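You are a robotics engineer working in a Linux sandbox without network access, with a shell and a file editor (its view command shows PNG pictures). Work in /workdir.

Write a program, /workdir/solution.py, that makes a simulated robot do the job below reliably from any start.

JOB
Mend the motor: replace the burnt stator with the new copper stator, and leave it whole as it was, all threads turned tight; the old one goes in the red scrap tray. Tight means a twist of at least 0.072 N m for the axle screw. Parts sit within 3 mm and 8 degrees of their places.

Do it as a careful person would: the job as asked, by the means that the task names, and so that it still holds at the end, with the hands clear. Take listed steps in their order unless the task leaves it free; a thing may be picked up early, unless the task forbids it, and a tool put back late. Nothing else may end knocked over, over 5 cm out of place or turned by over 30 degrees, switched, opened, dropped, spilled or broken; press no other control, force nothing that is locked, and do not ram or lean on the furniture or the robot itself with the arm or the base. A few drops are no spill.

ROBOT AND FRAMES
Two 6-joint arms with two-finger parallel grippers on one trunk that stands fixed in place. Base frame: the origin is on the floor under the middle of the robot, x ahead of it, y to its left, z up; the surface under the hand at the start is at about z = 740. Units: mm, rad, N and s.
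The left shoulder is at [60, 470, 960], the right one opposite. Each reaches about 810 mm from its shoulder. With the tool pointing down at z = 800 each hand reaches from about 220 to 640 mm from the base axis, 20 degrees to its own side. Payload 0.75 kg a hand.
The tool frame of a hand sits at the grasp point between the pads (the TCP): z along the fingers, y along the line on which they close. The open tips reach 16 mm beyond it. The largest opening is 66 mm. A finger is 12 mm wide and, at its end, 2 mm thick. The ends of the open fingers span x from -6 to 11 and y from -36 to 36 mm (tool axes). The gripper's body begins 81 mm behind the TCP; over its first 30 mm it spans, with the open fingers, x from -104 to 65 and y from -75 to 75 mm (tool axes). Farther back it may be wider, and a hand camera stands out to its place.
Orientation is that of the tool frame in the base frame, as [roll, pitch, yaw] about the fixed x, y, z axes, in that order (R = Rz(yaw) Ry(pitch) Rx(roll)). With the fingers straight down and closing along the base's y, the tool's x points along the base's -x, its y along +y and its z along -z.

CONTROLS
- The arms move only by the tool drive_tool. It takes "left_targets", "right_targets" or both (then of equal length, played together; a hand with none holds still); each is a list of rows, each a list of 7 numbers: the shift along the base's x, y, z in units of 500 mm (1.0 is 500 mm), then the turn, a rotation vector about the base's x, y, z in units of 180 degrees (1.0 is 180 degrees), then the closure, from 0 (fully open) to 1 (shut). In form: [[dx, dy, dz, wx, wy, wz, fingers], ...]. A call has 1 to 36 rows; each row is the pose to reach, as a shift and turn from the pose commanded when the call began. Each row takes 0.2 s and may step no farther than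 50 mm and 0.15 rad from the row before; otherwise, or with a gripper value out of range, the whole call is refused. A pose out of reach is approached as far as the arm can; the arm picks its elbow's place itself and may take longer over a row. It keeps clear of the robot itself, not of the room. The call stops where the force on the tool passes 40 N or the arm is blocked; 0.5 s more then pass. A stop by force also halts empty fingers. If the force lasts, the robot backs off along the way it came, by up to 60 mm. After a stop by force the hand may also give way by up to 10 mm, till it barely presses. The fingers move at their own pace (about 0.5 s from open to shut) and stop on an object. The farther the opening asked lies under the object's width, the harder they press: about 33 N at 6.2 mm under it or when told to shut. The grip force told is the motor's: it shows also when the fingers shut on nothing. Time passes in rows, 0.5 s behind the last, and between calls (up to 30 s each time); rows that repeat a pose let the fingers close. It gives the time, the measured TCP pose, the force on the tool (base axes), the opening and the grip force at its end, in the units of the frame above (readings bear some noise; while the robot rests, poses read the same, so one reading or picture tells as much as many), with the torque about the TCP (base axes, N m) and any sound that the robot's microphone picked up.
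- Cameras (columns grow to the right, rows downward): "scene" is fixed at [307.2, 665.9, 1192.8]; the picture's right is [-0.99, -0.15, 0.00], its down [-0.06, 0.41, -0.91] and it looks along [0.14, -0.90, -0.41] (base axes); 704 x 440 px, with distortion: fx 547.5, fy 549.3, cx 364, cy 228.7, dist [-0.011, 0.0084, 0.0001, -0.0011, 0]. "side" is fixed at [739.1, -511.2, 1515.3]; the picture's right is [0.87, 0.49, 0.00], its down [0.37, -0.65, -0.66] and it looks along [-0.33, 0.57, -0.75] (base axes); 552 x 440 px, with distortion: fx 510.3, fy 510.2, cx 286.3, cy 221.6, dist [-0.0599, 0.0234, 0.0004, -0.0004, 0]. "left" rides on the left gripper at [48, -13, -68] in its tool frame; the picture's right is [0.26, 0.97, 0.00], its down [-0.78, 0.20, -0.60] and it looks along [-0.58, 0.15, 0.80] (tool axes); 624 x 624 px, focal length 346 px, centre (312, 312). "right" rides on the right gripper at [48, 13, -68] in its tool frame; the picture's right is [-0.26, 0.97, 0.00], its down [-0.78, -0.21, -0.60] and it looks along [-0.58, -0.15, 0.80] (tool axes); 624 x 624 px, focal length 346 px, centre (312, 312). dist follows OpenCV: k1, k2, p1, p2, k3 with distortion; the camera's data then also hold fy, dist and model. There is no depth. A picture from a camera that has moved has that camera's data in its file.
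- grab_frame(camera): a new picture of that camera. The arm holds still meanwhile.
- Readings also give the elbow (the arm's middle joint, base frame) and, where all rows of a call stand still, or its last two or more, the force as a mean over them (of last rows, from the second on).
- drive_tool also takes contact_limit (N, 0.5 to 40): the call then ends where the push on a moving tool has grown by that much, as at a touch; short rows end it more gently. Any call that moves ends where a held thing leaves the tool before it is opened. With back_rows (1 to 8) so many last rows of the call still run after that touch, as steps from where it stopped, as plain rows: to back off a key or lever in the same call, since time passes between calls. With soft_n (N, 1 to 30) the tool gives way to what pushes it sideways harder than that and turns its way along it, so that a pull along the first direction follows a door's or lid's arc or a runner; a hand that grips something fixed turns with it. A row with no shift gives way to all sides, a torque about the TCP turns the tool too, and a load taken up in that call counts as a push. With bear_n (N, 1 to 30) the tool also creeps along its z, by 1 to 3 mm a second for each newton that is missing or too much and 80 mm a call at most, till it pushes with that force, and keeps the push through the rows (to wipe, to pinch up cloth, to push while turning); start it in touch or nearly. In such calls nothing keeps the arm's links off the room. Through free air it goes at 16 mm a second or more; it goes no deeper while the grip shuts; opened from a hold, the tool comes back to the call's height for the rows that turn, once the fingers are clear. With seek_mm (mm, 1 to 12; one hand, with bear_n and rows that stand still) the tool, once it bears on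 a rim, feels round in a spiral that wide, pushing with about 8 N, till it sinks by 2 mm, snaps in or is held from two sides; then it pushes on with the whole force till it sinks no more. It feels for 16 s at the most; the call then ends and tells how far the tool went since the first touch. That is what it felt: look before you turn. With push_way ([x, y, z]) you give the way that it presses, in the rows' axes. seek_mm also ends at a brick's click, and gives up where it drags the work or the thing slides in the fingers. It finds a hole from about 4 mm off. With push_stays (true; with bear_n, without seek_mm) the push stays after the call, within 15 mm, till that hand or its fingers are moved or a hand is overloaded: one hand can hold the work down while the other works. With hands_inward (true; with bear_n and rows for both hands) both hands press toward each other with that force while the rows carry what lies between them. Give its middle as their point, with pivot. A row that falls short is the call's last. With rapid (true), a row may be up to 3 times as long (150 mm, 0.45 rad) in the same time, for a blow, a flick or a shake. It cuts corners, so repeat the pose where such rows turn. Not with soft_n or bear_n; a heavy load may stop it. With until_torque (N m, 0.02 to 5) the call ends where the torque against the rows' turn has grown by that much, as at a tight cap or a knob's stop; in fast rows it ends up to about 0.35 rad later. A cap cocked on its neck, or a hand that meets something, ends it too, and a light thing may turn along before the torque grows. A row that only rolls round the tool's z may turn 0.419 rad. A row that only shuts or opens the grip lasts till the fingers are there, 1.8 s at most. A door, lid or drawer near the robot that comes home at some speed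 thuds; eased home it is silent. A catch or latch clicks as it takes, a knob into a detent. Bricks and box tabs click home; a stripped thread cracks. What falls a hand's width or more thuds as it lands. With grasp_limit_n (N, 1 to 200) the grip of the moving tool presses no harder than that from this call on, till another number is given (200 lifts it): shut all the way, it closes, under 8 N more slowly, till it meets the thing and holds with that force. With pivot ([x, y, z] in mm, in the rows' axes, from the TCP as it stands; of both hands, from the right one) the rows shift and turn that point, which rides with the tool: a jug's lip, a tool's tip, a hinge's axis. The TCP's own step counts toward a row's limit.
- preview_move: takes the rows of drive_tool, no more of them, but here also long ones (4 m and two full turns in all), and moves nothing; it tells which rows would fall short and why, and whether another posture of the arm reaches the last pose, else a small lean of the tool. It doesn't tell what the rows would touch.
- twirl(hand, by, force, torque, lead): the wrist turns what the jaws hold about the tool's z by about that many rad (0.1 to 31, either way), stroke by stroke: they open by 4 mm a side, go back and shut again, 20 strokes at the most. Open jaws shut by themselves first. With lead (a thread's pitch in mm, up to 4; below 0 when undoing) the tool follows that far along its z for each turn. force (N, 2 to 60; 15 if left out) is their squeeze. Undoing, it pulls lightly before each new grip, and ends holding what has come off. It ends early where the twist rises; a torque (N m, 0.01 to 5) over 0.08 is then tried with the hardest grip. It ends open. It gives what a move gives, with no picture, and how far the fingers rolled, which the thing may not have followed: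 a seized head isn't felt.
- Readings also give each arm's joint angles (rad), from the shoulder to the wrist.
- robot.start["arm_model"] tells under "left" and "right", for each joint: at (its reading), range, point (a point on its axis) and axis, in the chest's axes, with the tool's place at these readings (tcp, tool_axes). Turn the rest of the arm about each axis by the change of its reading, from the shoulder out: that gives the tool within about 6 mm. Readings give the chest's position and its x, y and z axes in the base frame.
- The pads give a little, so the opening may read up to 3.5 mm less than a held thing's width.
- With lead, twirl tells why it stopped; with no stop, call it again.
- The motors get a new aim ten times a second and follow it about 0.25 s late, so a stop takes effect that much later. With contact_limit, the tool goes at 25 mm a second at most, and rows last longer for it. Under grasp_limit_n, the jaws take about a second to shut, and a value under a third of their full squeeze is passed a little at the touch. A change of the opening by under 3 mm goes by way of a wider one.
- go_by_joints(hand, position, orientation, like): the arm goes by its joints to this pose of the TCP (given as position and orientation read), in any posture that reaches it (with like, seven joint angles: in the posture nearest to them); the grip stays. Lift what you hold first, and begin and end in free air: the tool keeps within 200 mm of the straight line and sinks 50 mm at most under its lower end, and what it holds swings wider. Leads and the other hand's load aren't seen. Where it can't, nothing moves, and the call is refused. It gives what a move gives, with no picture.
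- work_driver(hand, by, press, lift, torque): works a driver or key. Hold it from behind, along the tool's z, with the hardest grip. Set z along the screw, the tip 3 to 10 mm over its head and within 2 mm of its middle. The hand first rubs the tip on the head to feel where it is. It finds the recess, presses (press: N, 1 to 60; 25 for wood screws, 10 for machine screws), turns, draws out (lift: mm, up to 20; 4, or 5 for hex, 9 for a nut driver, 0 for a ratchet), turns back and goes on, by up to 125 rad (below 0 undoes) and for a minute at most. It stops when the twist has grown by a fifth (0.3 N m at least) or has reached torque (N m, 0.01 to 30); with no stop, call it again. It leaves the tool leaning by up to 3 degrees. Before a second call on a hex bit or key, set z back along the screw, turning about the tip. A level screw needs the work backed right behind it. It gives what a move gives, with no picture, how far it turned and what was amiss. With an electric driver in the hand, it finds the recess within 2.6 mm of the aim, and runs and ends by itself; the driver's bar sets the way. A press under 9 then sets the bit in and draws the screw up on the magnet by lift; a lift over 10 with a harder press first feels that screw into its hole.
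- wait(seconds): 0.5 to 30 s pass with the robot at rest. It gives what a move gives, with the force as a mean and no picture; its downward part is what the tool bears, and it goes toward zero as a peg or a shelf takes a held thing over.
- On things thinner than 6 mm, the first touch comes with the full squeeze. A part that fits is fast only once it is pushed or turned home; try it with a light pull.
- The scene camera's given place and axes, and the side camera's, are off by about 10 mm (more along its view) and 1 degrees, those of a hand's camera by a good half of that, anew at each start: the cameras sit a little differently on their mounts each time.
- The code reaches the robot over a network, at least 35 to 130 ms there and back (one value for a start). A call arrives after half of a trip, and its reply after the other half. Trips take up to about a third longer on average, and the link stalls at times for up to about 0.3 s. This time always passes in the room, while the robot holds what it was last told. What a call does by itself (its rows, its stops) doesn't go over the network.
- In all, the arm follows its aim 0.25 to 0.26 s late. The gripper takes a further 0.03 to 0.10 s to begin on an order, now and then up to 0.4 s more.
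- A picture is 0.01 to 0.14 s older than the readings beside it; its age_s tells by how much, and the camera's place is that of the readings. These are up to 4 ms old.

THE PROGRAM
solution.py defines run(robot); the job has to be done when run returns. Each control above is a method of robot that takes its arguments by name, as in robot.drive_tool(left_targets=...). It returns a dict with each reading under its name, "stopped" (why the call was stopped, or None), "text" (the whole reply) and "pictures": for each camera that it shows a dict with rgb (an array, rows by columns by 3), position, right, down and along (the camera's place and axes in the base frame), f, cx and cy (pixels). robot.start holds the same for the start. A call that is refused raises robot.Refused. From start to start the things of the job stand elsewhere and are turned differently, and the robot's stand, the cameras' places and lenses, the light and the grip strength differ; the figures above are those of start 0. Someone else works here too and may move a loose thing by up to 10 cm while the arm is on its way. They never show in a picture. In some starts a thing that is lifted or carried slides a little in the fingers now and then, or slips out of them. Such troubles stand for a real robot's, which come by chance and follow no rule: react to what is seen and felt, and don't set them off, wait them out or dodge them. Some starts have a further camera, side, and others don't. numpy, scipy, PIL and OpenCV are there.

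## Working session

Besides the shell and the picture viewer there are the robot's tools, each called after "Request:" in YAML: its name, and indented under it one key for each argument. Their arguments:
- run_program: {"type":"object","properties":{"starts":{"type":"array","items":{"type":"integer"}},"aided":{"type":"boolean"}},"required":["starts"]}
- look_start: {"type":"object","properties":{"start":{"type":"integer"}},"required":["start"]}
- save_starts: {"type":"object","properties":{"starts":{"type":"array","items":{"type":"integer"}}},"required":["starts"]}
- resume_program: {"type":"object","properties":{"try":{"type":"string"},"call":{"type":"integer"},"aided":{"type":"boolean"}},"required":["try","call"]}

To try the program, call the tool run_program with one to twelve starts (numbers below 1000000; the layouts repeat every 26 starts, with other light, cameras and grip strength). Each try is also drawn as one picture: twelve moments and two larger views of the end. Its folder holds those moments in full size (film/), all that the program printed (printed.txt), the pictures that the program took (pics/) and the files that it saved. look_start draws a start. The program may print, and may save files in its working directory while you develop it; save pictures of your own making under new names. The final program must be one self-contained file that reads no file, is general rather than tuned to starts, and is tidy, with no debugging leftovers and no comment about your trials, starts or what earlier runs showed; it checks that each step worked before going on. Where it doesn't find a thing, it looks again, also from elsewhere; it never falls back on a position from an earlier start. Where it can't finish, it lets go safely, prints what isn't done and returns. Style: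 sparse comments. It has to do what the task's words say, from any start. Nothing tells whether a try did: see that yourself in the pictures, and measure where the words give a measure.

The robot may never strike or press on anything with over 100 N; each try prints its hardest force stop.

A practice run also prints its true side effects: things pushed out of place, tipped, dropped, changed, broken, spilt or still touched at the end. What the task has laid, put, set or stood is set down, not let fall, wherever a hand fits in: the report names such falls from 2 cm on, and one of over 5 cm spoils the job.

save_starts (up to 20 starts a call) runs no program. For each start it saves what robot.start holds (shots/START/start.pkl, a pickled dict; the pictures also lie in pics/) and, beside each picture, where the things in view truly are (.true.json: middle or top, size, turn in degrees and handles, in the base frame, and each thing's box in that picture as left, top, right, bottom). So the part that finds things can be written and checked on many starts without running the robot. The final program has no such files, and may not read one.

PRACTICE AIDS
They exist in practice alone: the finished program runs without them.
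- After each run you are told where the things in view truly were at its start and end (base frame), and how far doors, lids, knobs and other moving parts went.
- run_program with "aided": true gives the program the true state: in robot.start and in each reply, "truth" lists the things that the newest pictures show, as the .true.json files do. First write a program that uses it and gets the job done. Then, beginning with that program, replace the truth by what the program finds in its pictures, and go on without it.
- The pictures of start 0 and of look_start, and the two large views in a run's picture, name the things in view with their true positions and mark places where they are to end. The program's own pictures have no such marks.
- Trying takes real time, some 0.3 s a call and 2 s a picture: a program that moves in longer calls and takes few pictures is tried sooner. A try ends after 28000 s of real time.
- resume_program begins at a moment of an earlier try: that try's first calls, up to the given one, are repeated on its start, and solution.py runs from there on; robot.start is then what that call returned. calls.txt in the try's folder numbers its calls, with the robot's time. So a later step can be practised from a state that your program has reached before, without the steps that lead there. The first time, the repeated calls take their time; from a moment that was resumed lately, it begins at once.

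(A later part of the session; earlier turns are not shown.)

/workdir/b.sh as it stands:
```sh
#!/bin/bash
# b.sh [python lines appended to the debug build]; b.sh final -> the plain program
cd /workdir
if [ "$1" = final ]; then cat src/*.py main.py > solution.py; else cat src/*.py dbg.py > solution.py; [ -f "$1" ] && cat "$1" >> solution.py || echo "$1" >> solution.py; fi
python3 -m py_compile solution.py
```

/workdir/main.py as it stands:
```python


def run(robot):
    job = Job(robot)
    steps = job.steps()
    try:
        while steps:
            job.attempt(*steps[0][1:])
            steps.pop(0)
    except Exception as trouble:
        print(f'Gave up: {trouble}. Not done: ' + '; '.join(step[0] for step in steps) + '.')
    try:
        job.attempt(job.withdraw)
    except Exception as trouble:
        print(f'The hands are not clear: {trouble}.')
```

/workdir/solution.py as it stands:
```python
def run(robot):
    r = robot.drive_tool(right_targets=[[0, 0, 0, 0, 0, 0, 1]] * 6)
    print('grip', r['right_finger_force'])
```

View /workdir/m.png

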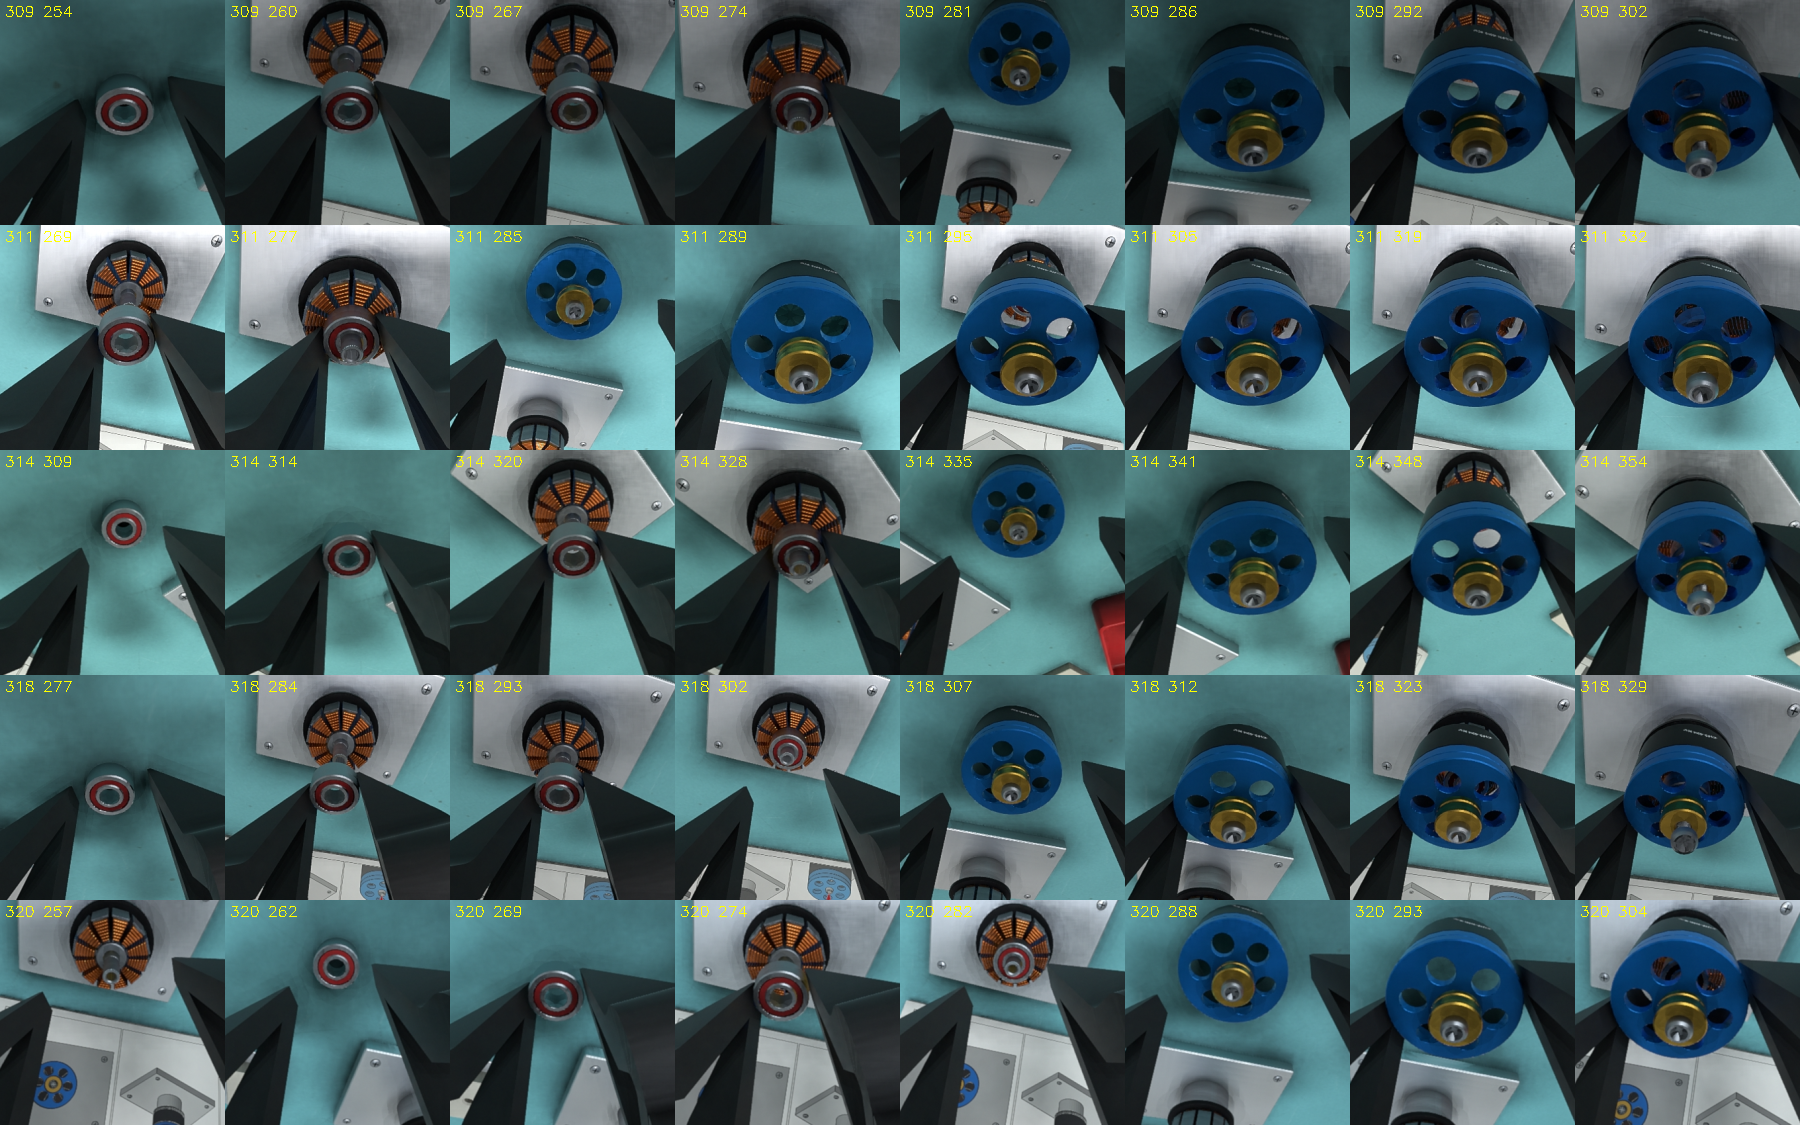

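Request:
resume_program:
  try: "080_start314"
  call: 1
  aided: true

```text
start 314: the program ran to its end; ended at 4 s after 1 calls; force stops 0; side effects: none; picture: runs/088_start314/film.png
truly, at the start (base frame, mm): copper stator middle [527.0, -3.0, 754.0], turned 79.0 degrees; ball bearing middle [465.0, -50.0, 798.0], turned -90.0 degrees; rotor bell middle [465.0, -50.0, 792.0], turned -90.0 degrees; brass cup washer middle [465.0, -50.0, 812.0], turned -90.0 degrees; axle screw middle [465.0, -50.0, 811.0], turned -90.0 degrees; burnt stator middle [465.0, -50.0, 784.0], turned -90.0 degrees; scrap top [350.0, 138.0, 744.0], turned -114.0 degrees; red scrap tray middle [350.0, 138.0, 756.0], turned -114.0 degrees; yellow screwdriver middle [415.0, -273.0, 824.0], turned -61.0 degrees; stator holder middle [480.0, 165.0, 749.0], turned -90.0 degrees; screwdriver holder middle [406.0, -255.0, 768.0], turned -61.0 degrees; motor leaflet middle [730.0, -150.0, 873.0], turned -102.0 degrees
truly, at the end (base frame, mm): copper stator middle [527.0, -3.0, 754.0], turned 79.0 degrees; ball bearing middle [465.0, -50.0, 798.0], turned -90.0 degrees; rotor bell middle [465.0, -50.0, 792.0], turned -90.0 degrees; brass cup washer middle [465.0, -50.0, 812.0], turned -90.0 degrees; axle screw middle [465.0, -50.0, 811.0], turned -90.0 degrees; burnt stator middle [465.0, -50.0, 784.0], turned -90.0 degrees; scrap top [350.0, 138.0, 744.0], turned -114.0 degrees; yellow screwdriver middle [415.0, -273.0, 824.0], turned -61.0 degrees; screwdriver holder middle [406.0, -255.0, 768.0], turned -61.0 degrees; red scrap tray middle [350.0, 138.0, 756.0], turned -114.0 degrees; stator holder middle [480.0, 165.0, 749.0], turned -90.0 degrees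; motor leaflet middle [730.0, -150.0, 873.0], turned -102.0 degrees
grip 25.7
```

Request:
resume_program:
  try: "080_start315"
  call: 1
  aided: true

```text
start 315: the program ran to its end; ended at 5 s after 1 calls; force stops 0; side effects: none; picture: runs/089_start315/film.png
truly, at the start (base frame, mm): copper stator middle [378.0, -125.0, 759.0], turned 11.0 degrees; ball bearing middle [415.0, -150.0, 798.0], turned -90.0 degrees; rotor bell middle [415.0, -150.0, 792.0], turned -90.0 degrees; brass cup washer middle [415.0, -150.0, 812.0], turned -90.0 degrees; axle screw middle [415.0, -150.0, 811.0], turned -90.0 degrees; burnt stator middle [415.0, -150.0, 784.0], turned -90.0 degrees; scrap top [321.0, -13.0, 744.0], turned -86.0 degrees; yellow screwdriver middle [366.0, -374.0, 824.0], turned -128.0 degrees; screwdriver holder middle [379.0, -358.0, 768.0], turned -128.0 degrees; red scrap tray middle [321.0, -13.0, 756.0], turned -86.0 degrees; stator holder middle [430.0, 65.0, 749.0], turned -90.0 degrees; motor leaflet middle [674.0, -211.0, 873.0], turned -97.0 degrees
truly, at the end (base frame, mm): copper stator middle [378.0, -125.0, 759.0], turned 11.0 degrees; ball bearing middle [415.0, -150.0, 798.0], turned -90.0 degrees; rotor bell middle [415.0, -150.0, 792.0], turned -90.0 degrees; brass cup washer middle [415.0, -150.0, 812.0], turned -90.0 degrees; axle screw middle [415.0, -150.0, 811.0], turned -90.0 degrees; burnt stator middle [415.0, -150.0, 784.0], turned -90.0 degrees; scrap top [321.0, -13.0, 744.0], turned -86.0 degrees; yellow screwdriver middle [366.0, -374.0, 824.0], turned -128.0 degrees; screwdriver holder middle [379.0, -358.0, 768.0], turned -128.0 degrees; motor leaflet middle [674.0, -211.0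, 873.0], turned -97.0 degrees; red scrap tray middle [321.0, -13.0, 756.0], turned -86.0 degrees
grip 15.9
```

Request:
resume_program:
  try: "081_start316"
  call: 1
  aided: true

```text
start 316: the program ran to its end; ended at 5 s after 1 calls; force stops 0; side effects: none; picture: runs/090_start316/film.png
truly, at the start (base frame, mm): copper stator middle [389.0, -235.0, 749.0], turned -105.0 degrees; rotor bell middle [515.0, -200.0, 792.0], turned -90.0 degrees; brass cup washer middle [515.0, -200.0, 812.0], turned -90.0 degrees; axle screw middle [515.0, -200.0, 811.0], turned -90.0 degrees; scrap top [396.0, 90.0, 744.0], turned -111.0 degrees; red scrap tray middle [396.0, 90.0, 756.0], turned -111.0 degrees; yellow screwdriver middle [495.0, -416.0, 824.0], turned -123.0 degrees; stator holder middle [530.0, 15.0, 749.0], turned -90.0 degrees; screwdriver holder middle [506.0, -399.0, 768.0], turned -123.0 degrees
truly, at the end (base frame, mm): copper stator middle [389.0, -235.0, 749.0], turned -105.0 degrees; ball bearing middle [515.0, -200.0, 798.0], turned -90.0 degrees; rotor bell middle [515.0, -200.0, 792.0], turned -90.0 degrees; brass cup washer middle [515.0, -200.0, 812.0], turned -90.0 degrees; axle screw middle [515.0, -200.0, 811.0], turned -90.0 degrees; burnt stator middle [515.0, -200.0, 784.0], turned -90.0 degrees; scrap top [396.0, 90.0, 744.0], turned -111.0 degrees; yellow screwdriver middle [495.0, -416.0, 824.0], turned -123.0 degrees; screwdriver holder middle [506.0, -399.0, 768.0], turned -123.0 degrees; red scrap tray middle [396.0, 90.0, 756.0], turned -111.0 degrees
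grip 17.4
```

Request:
resume_program:
  try: "081_start318"
  call: 1
  aided: true

```text
start 318: the program ran to its end; ended at 5 s after 1 calls; force stops 0; side effects: none; picture: runs/091_start318/film.png
truly, at the start (base frame, mm): copper stator middle [540.0, -235.0, 749.0], turned 57.0 degrees; ball bearing middle [515.0, -100.0, 798.0], turned -90.0 degrees; rotor bell middle [515.0, -100.0, 792.0], turned -90.0 degrees; brass cup washer middle [515.0, -100.0, 812.0], turned -90.0 degrees; axle screw middle [515.0, -100.0, 811.0], turned -90.0 degrees; burnt stator middle [515.0, -100.0, 784.0], turned -90.0 degrees; scrap top [412.0, 165.0, 744.0], turned -80.0 degrees; red scrap tray middle [412.0, 165.0, 756.0], turned -80.0 degrees; stator holder middle [530.0, 115.0, 749.0], turned -90.0 degrees; yellow screwdriver middle [605.0, -389.0, 824.0], turned -66.0 degrees
truly, at the end (base frame, mm): copper stator middle [540.0, -235.0, 749.0], turned 57.0 degrees; ball bearing middle [515.0, -100.0, 798.0], turned -90.0 degrees; rotor bell middle [515.0, -100.0, 792.0], turned -90.0 degrees; brass cup washer middle [515.0, -100.0, 812.0], turned -90.0 degrees; axle screw middle [515.0, -100.0, 811.0], turned -90.0 degrees; burnt stator middle [515.0, -100.0, 784.0], turned -90.0 degrees; scrap top [412.0, 165.0, 744.0], turned -80.0 degrees; red scrap tray middle [412.0, 165.0, 756.0], turned -80.0 degrees; yellow screwdriver middle [605.0, -389.0, 824.0], turned -66.0 degrees
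grip 25.8
```

Request:
resume_program:
  try: "081_start319"
  call: 1
  aided: true

```text
start 319: the program ran to its end; ended at 5 s after 1 calls; force stops 0; side effects: none; picture: runs/092_start319/film.png
truly, at the start (base frame, mm): copper stator middle [399.0, -210.0, 749.0], turned 122.0 degrees; ball bearing middle [465.0, -150.0, 798.0], turned -90.0 degrees; rotor bell middle [465.0, -150.0, 792.0], turned -90.0 degrees; brass cup washer middle [465.0, -150.0, 812.0], turned -90.0 degrees; axle screw middle [465.0, -150.0, 811.0], turned -90.0 degrees; burnt stator middle [465.0, -150.0, 784.0], turned -90.0 degrees; scrap top [364.0, 79.0, 744.0], turned -71.0 degrees; red scrap tray middle [364.0, 79.0, 756.0], turned -71.0 degrees; stator holder middle [480.0, 65.0, 749.0], turned -90.0 degrees; yellow screwdriver middle [532.0, -370.0, 824.0], turned -72.0 degrees; screwdriver holder middle [526.0, -351.0, 768.0], turned -72.0 degrees
truly, at the end (base frame, mm): copper stator middle [399.0, -210.0, 749.0], turned 122.0 degrees; ball bearing middle [465.0, -150.0, 798.0], turned -90.0 degrees; rotor bell middle [465.0, -150.0, 792.0], turned -90.0 degrees; brass cup washer middle [465.0, -150.0, 812.0], turned -90.0 degrees; axle screw middle [465.0, -150.0, 811.0], turned -90.0 degrees; burnt stator middle [465.0, -150.0, 784.0], turned -90.0 degrees; scrap top [364.0, 79.0, 744.0], turned -71.0 degrees; yellow screwdriver middle [532.0, -370.0, 824.0], turned -72.0 degrees; screwdriver holder middle [526.0, -351.0, 768.0], turned -72.0 degrees; red scrap tray middle [364.0, 79.0, 756.0], turned -71.0 degrees
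grip 15.5
```

Request:
resume_program:
  try: "081_start320"
  call: 1
  aided: true

```text
start 320: the program ran to its end; ended at 4 s after 1 calls; force stops 0; side effects: none; picture: runs/093_start320/film.png
truly, at the start (base frame, mm): copper stator middle [567.0, -31.0, 755.0], turned 7.0 degrees; rotor bell middle [565.0, -200.0, 792.0], turned -90.0 degrees; brass cup washer middle [565.0, -200.0, 812.0], turned -90.0 degrees; axle screw middle [565.0, -200.0, 811.0], turned -90.0 degrees; scrap top [450.0, -39.0, 744.0], turned -104.0 degrees; yellow screwdriver middle [576.0, -375.0, 824.0], turned -91.0 degrees; red scrap tray middle [450.0, -39.0, 756.0], turned -104.0 degrees; screwdriver holder middle [576.0, -355.0, 768.0], turned -91.0 degrees; stator holder middle [587.0, 19.0, 749.0], turned -79.0 degrees
truly, at the end (base frame, mm): copper stator middle [567.0, -31.0, 755.0], turned 7.0 degrees; rotor bell middle [565.0, -200.0, 792.0], turned -90.0 degrees; brass cup washer middle [565.0, -200.0, 812.0], turned -90.0 degrees; axle screw middle [565.0, -200.0, 811.0], turned -90.0 degrees; scrap top [450.0, -39.0, 744.0], turned -104.0 degrees; yellow screwdriver middle [576.0, -375.0, 824.0], turned -91.0 degrees; screwdriver holder middle [576.0, -355.0, 768.0], turned -91.0 degrees; red scrap tray middle [450.0, -39.0, 756.0], turned -104.0 degrees
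grip 22.4
```

Request:
resume_program:
  try: "081_start322"
  call: 1
  aided: true

```text
start 322: the program ran to its end; ended at 4 s after 1 calls; force stops 0; side effects: none; picture: runs/094_start322/film.png
truly, at the start (base frame, mm): copper stator middle [590.0, -127.0, 749.0], turned 10.0 degrees; ball bearing middle [465.0, -100.0, 798.0], turned -90.0 degrees; rotor bell middle [465.0, -100.0, 792.0], turned -90.0 degrees; brass cup washer middle [465.0, -100.0, 812.0], turned -90.0 degrees; axle screw middle [465.0, -100.0, 811.0], turned -90.0 degrees; burnt stator middle [465.0, -100.0, 784.0], turned -90.0 degrees; scrap top [347.0, 216.0, 744.0], turned -57.0 degrees; yellow screwdriver middle [370.0, -292.0, 824.0], turned -80.0 degrees; red scrap tray middle [347.0, 216.0, 756.0], turned -57.0 degrees; stator holder middle [480.0, 115.0, 749.0], turned -90.0 degrees; screwdriver holder middle [366.0, -273.0, 768.0], turned -80.0 degrees
truly, at the end (base frame, mm): copper stator middle [590.0, -127.0, 749.0], turned 10.0 degrees; ball bearing middle [465.0, -100.0, 798.0], turned -90.0 degrees; rotor bell middle [465.0, -100.0, 792.0], turned -90.0 degrees; brass cup washer middle [465.0, -100.0, 812.0], turned -90.0 degrees; axle screw middle [465.0, -100.0, 811.0], turned -90.0 degrees; burnt stator middle [465.0, -100.0, 784.0], turned -90.0 degrees; scrap top [347.0, 216.0, 744.0], turned -57.0 degrees; yellow screwdriver middle [370.0, -292.0, 824.0], turned -80.0 degrees; screwdriver holder middle [366.0, -273.0, 768.0], turned -80.0 degrees; red scrap tray middle [347.0, 216.0, 756.0], turned -57.0 degrees; stator holder middle [480.0, 115.0, 749.0], turned -90.0 degrees
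grip 25.0
```

```bash
cd /workdir && ./b.sh dev/x_gauge.py
```

```text
(no output)
```

Request:
resume_program:
  try: "081_start319"
  call: 397
  aided: true

```text
start 319: the program ran to its end; ended at 812 s after 282 calls; force stops 0; side effects: lm driver is still touched; picture: runs/095_start319/film.png
truly, at the start (base frame, mm): copper stator middle [399.0, -210.0, 749.0], turned 122.0 degrees; ball bearing middle [465.0, -150.0, 798.0], turned -90.0 degrees; rotor bell middle [465.0, -150.0, 792.0], turned -90.0 degrees; brass cup washer middle [465.0, -150.0, 812.0], turned -90.0 degrees; axle screw middle [465.0, -150.0, 811.0], turned -90.0 degrees; burnt stator middle [465.0, -150.0, 784.0], turned -90.0 degrees; scrap top [364.0, 79.0, 744.0], turned -71.0 degrees; red scrap tray middle [364.0, 79.0, 756.0], turned -71.0 degrees; stator holder middle [480.0, 65.0, 749.0], turned -90.0 degrees; yellow screwdriver middle [532.0, -370.0, 824.0], turned -72.0 degrees; screwdriver holder middle [526.0, -351.0, 768.0], turned -72.0 degrees
truly, at the end (base frame, mm): copper stator middle [465.0, -149.0, 784.0], turned 121.0 degrees; ball bearing middle [465.0, -150.0, 798.0], turned -91.0 degrees; rotor bell middle [464.0, -150.0, 792.0], turned -90.0 degrees; brass cup washer middle [465.0, -150.0, 812.0], turned -94.0 degrees; axle screw middle [465.0, -150.0, 811.0], turned -28.0 degrees; burnt stator middle [356.0, 73.0, 752.0], turned -90.0 degrees; scrap top [364.0, 79.0, 744.0], turned -71.0 degrees; yellow screwdriver middle [464.0, -150.0, 896.0], turned -33.0 degrees; screwdriver holder middle [526.0, -351.0, 768.0], turned -72.0 degrees; stator holder middle [480.0, 65.0, 749.0], turned -90.0 degrees; motor leaflet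 middle [724.0, -210.0, 873.0], turned -80.0 degrees; red scrap tray middle [364.0, 79.0, 756.0], turned -71.0 degrees
GAUGE grip 20.2 N; idle 0.030; first gave at [0.23 0.28 0.28]; seats 28 deg before the end; slope 0.0076; twist left 0.214 N m bearing TRUE [ 1.  0. 48.] y-91 t0 (0)
```

Request:
resume_program:
  try: "080_start315"
  call: 407
  aided: true

```text
start 315: the program ran to its end; ended at 872 s after 286 calls; force stops 0; side effects: lm driver is still touched; picture: runs/096_start315/film.png
truly, at the start (base frame, mm): copper stator middle [378.0, -125.0, 759.0], turned 11.0 degrees; ball bearing middle [415.0, -150.0, 798.0], turned -90.0 degrees; rotor bell middle [415.0, -150.0, 792.0], turned -90.0 degrees; brass cup washer middle [415.0, -150.0, 812.0], turned -90.0 degrees; axle screw middle [415.0, -150.0, 811.0], turned -90.0 degrees; burnt stator middle [415.0, -150.0, 784.0], turned -90.0 degrees; scrap top [321.0, -13.0, 744.0], turned -86.0 degrees; yellow screwdriver middle [366.0, -374.0, 824.0], turned -128.0 degrees; screwdriver holder middle [379.0, -358.0, 768.0], turned -128.0 degrees; red scrap tray middle [321.0, -13.0, 756.0], turned -86.0 degrees; stator holder middle [430.0, 65.0, 749.0], turned -90.0 degrees; motor leaflet middle [674.0, -211.0, 873.0], turned -97.0 degrees
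truly, at the end (base frame, mm): copper stator middle [415.0, -150.0, 784.0], turned 60.0 degrees; ball bearing middle [415.0, -150.0, 798.0], turned -152.0 degrees; rotor bell middle [415.0, -150.0, 792.0], turned -90.0 degrees; brass cup washer middle [415.0, -150.0, 812.0], turned -95.0 degrees; axle screw middle [415.0, -150.0, 811.0], turned 6.0 degrees; burnt stator middle [321.0, -11.0, 752.0], turned 21.0 degrees; scrap top [321.0, -13.0, 744.0], turned -86.0 degrees; yellow screwdriver middle [416.0, -150.0, 896.0], turned -90.0 degrees; red scrap tray middle [321.0, -13.0, 756.0], turned -86.0 degrees; screwdriver holder middle [379.0, -358.0, 768.0], turned -128.0 degrees; stator holder middle [430.0, 65.0, 749.0], turned -90.0 degrees; motor leaflet middle [674.0, -211.0, 873.0], turned -97.0 degrees
GAUGE grip 20.1 N; idle 0.025; first gave at [0.28 0.3  0.34]; seats 26 deg before the end; slope 0.0095; twist left 0.246 N m bearing TRUE [ 0.  0. 48.] y-152 t0 (0)
```

```bash
cd /workdir && cp dev/final_keep.py solution.py && md5sum solution.py runs/080_start308/solution.py runs/081_start323/solution.py && python3 -m py_compile solution.py && grep -n "open(\|pickle\|truth\|imwrite\|imread\|/workdir" solution.py; grep -n "#\|print(" solution.py; for d in runs/080_* runs/081_*; do echo "$d: $(tr '\n' '|' < $d/printed.txt)"; done
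```

```text
72096296b899523e1ff7f8a77589a233  solution.py
72096296b899523e1ff7f8a77589a233  runs/080_start308/solution.py
72096296b899523e1ff7f8a77589a233  runs/081_start323/solution.py
132:# Hue and its spread, then ranges of saturation and value, once the table's colour has been brought to TEAL.
362:# The three straight edges of a fingertip, in tool axes from its pad's plane.
402:# Per joint, rad: half the play that friction leaves about the command, and the sag under the arm's weight.
591:            way[0] = -way[3]  # their sideways swings cancel
684:# Sizes of the motor, from the top of its plate.
1106:# Base x, y and yaw from which the right hand sees the table; the left hand's are their mirror images.
1387:# In long strokes the screw stands this far along the tool's x: on the pads, yet near the wrist's axis.
1389:# A cross recess that follows the short stroke looks least like itself.
1712:                print(f'{trouble}; trying again')
1739:        print(f'Gave up: {trouble}. Not done: ' + '; '.join(step[0] for step in steps) + '.')
1743:        print(f'The hands are not clear: {trouble}.')
runs/080_start308: 
runs/080_start309: 
runs/080_start310: the copper stator slipped out of the fingers; trying again|the copper stator slipped out of the fingers; trying again|
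runs/080_start311: 
runs/080_start312: 
runs/080_start313: 
runs/080_start314: the copper stator is not where it was; trying again|
runs/080_start315: the burnt stator slipped out of the fingers; trying again|the bearing slipped out of the fingers; trying again|
runs/081_start316: the bearing doesn't lie true in the fingers; trying again|
runs/081_start317: 
runs/081_start318: 
runs/081_start319: 
runs/081_start320: the copper stator is not where it was; trying again|
runs/081_start321: 
runs/081_start322: 
runs/081_start323: 
```

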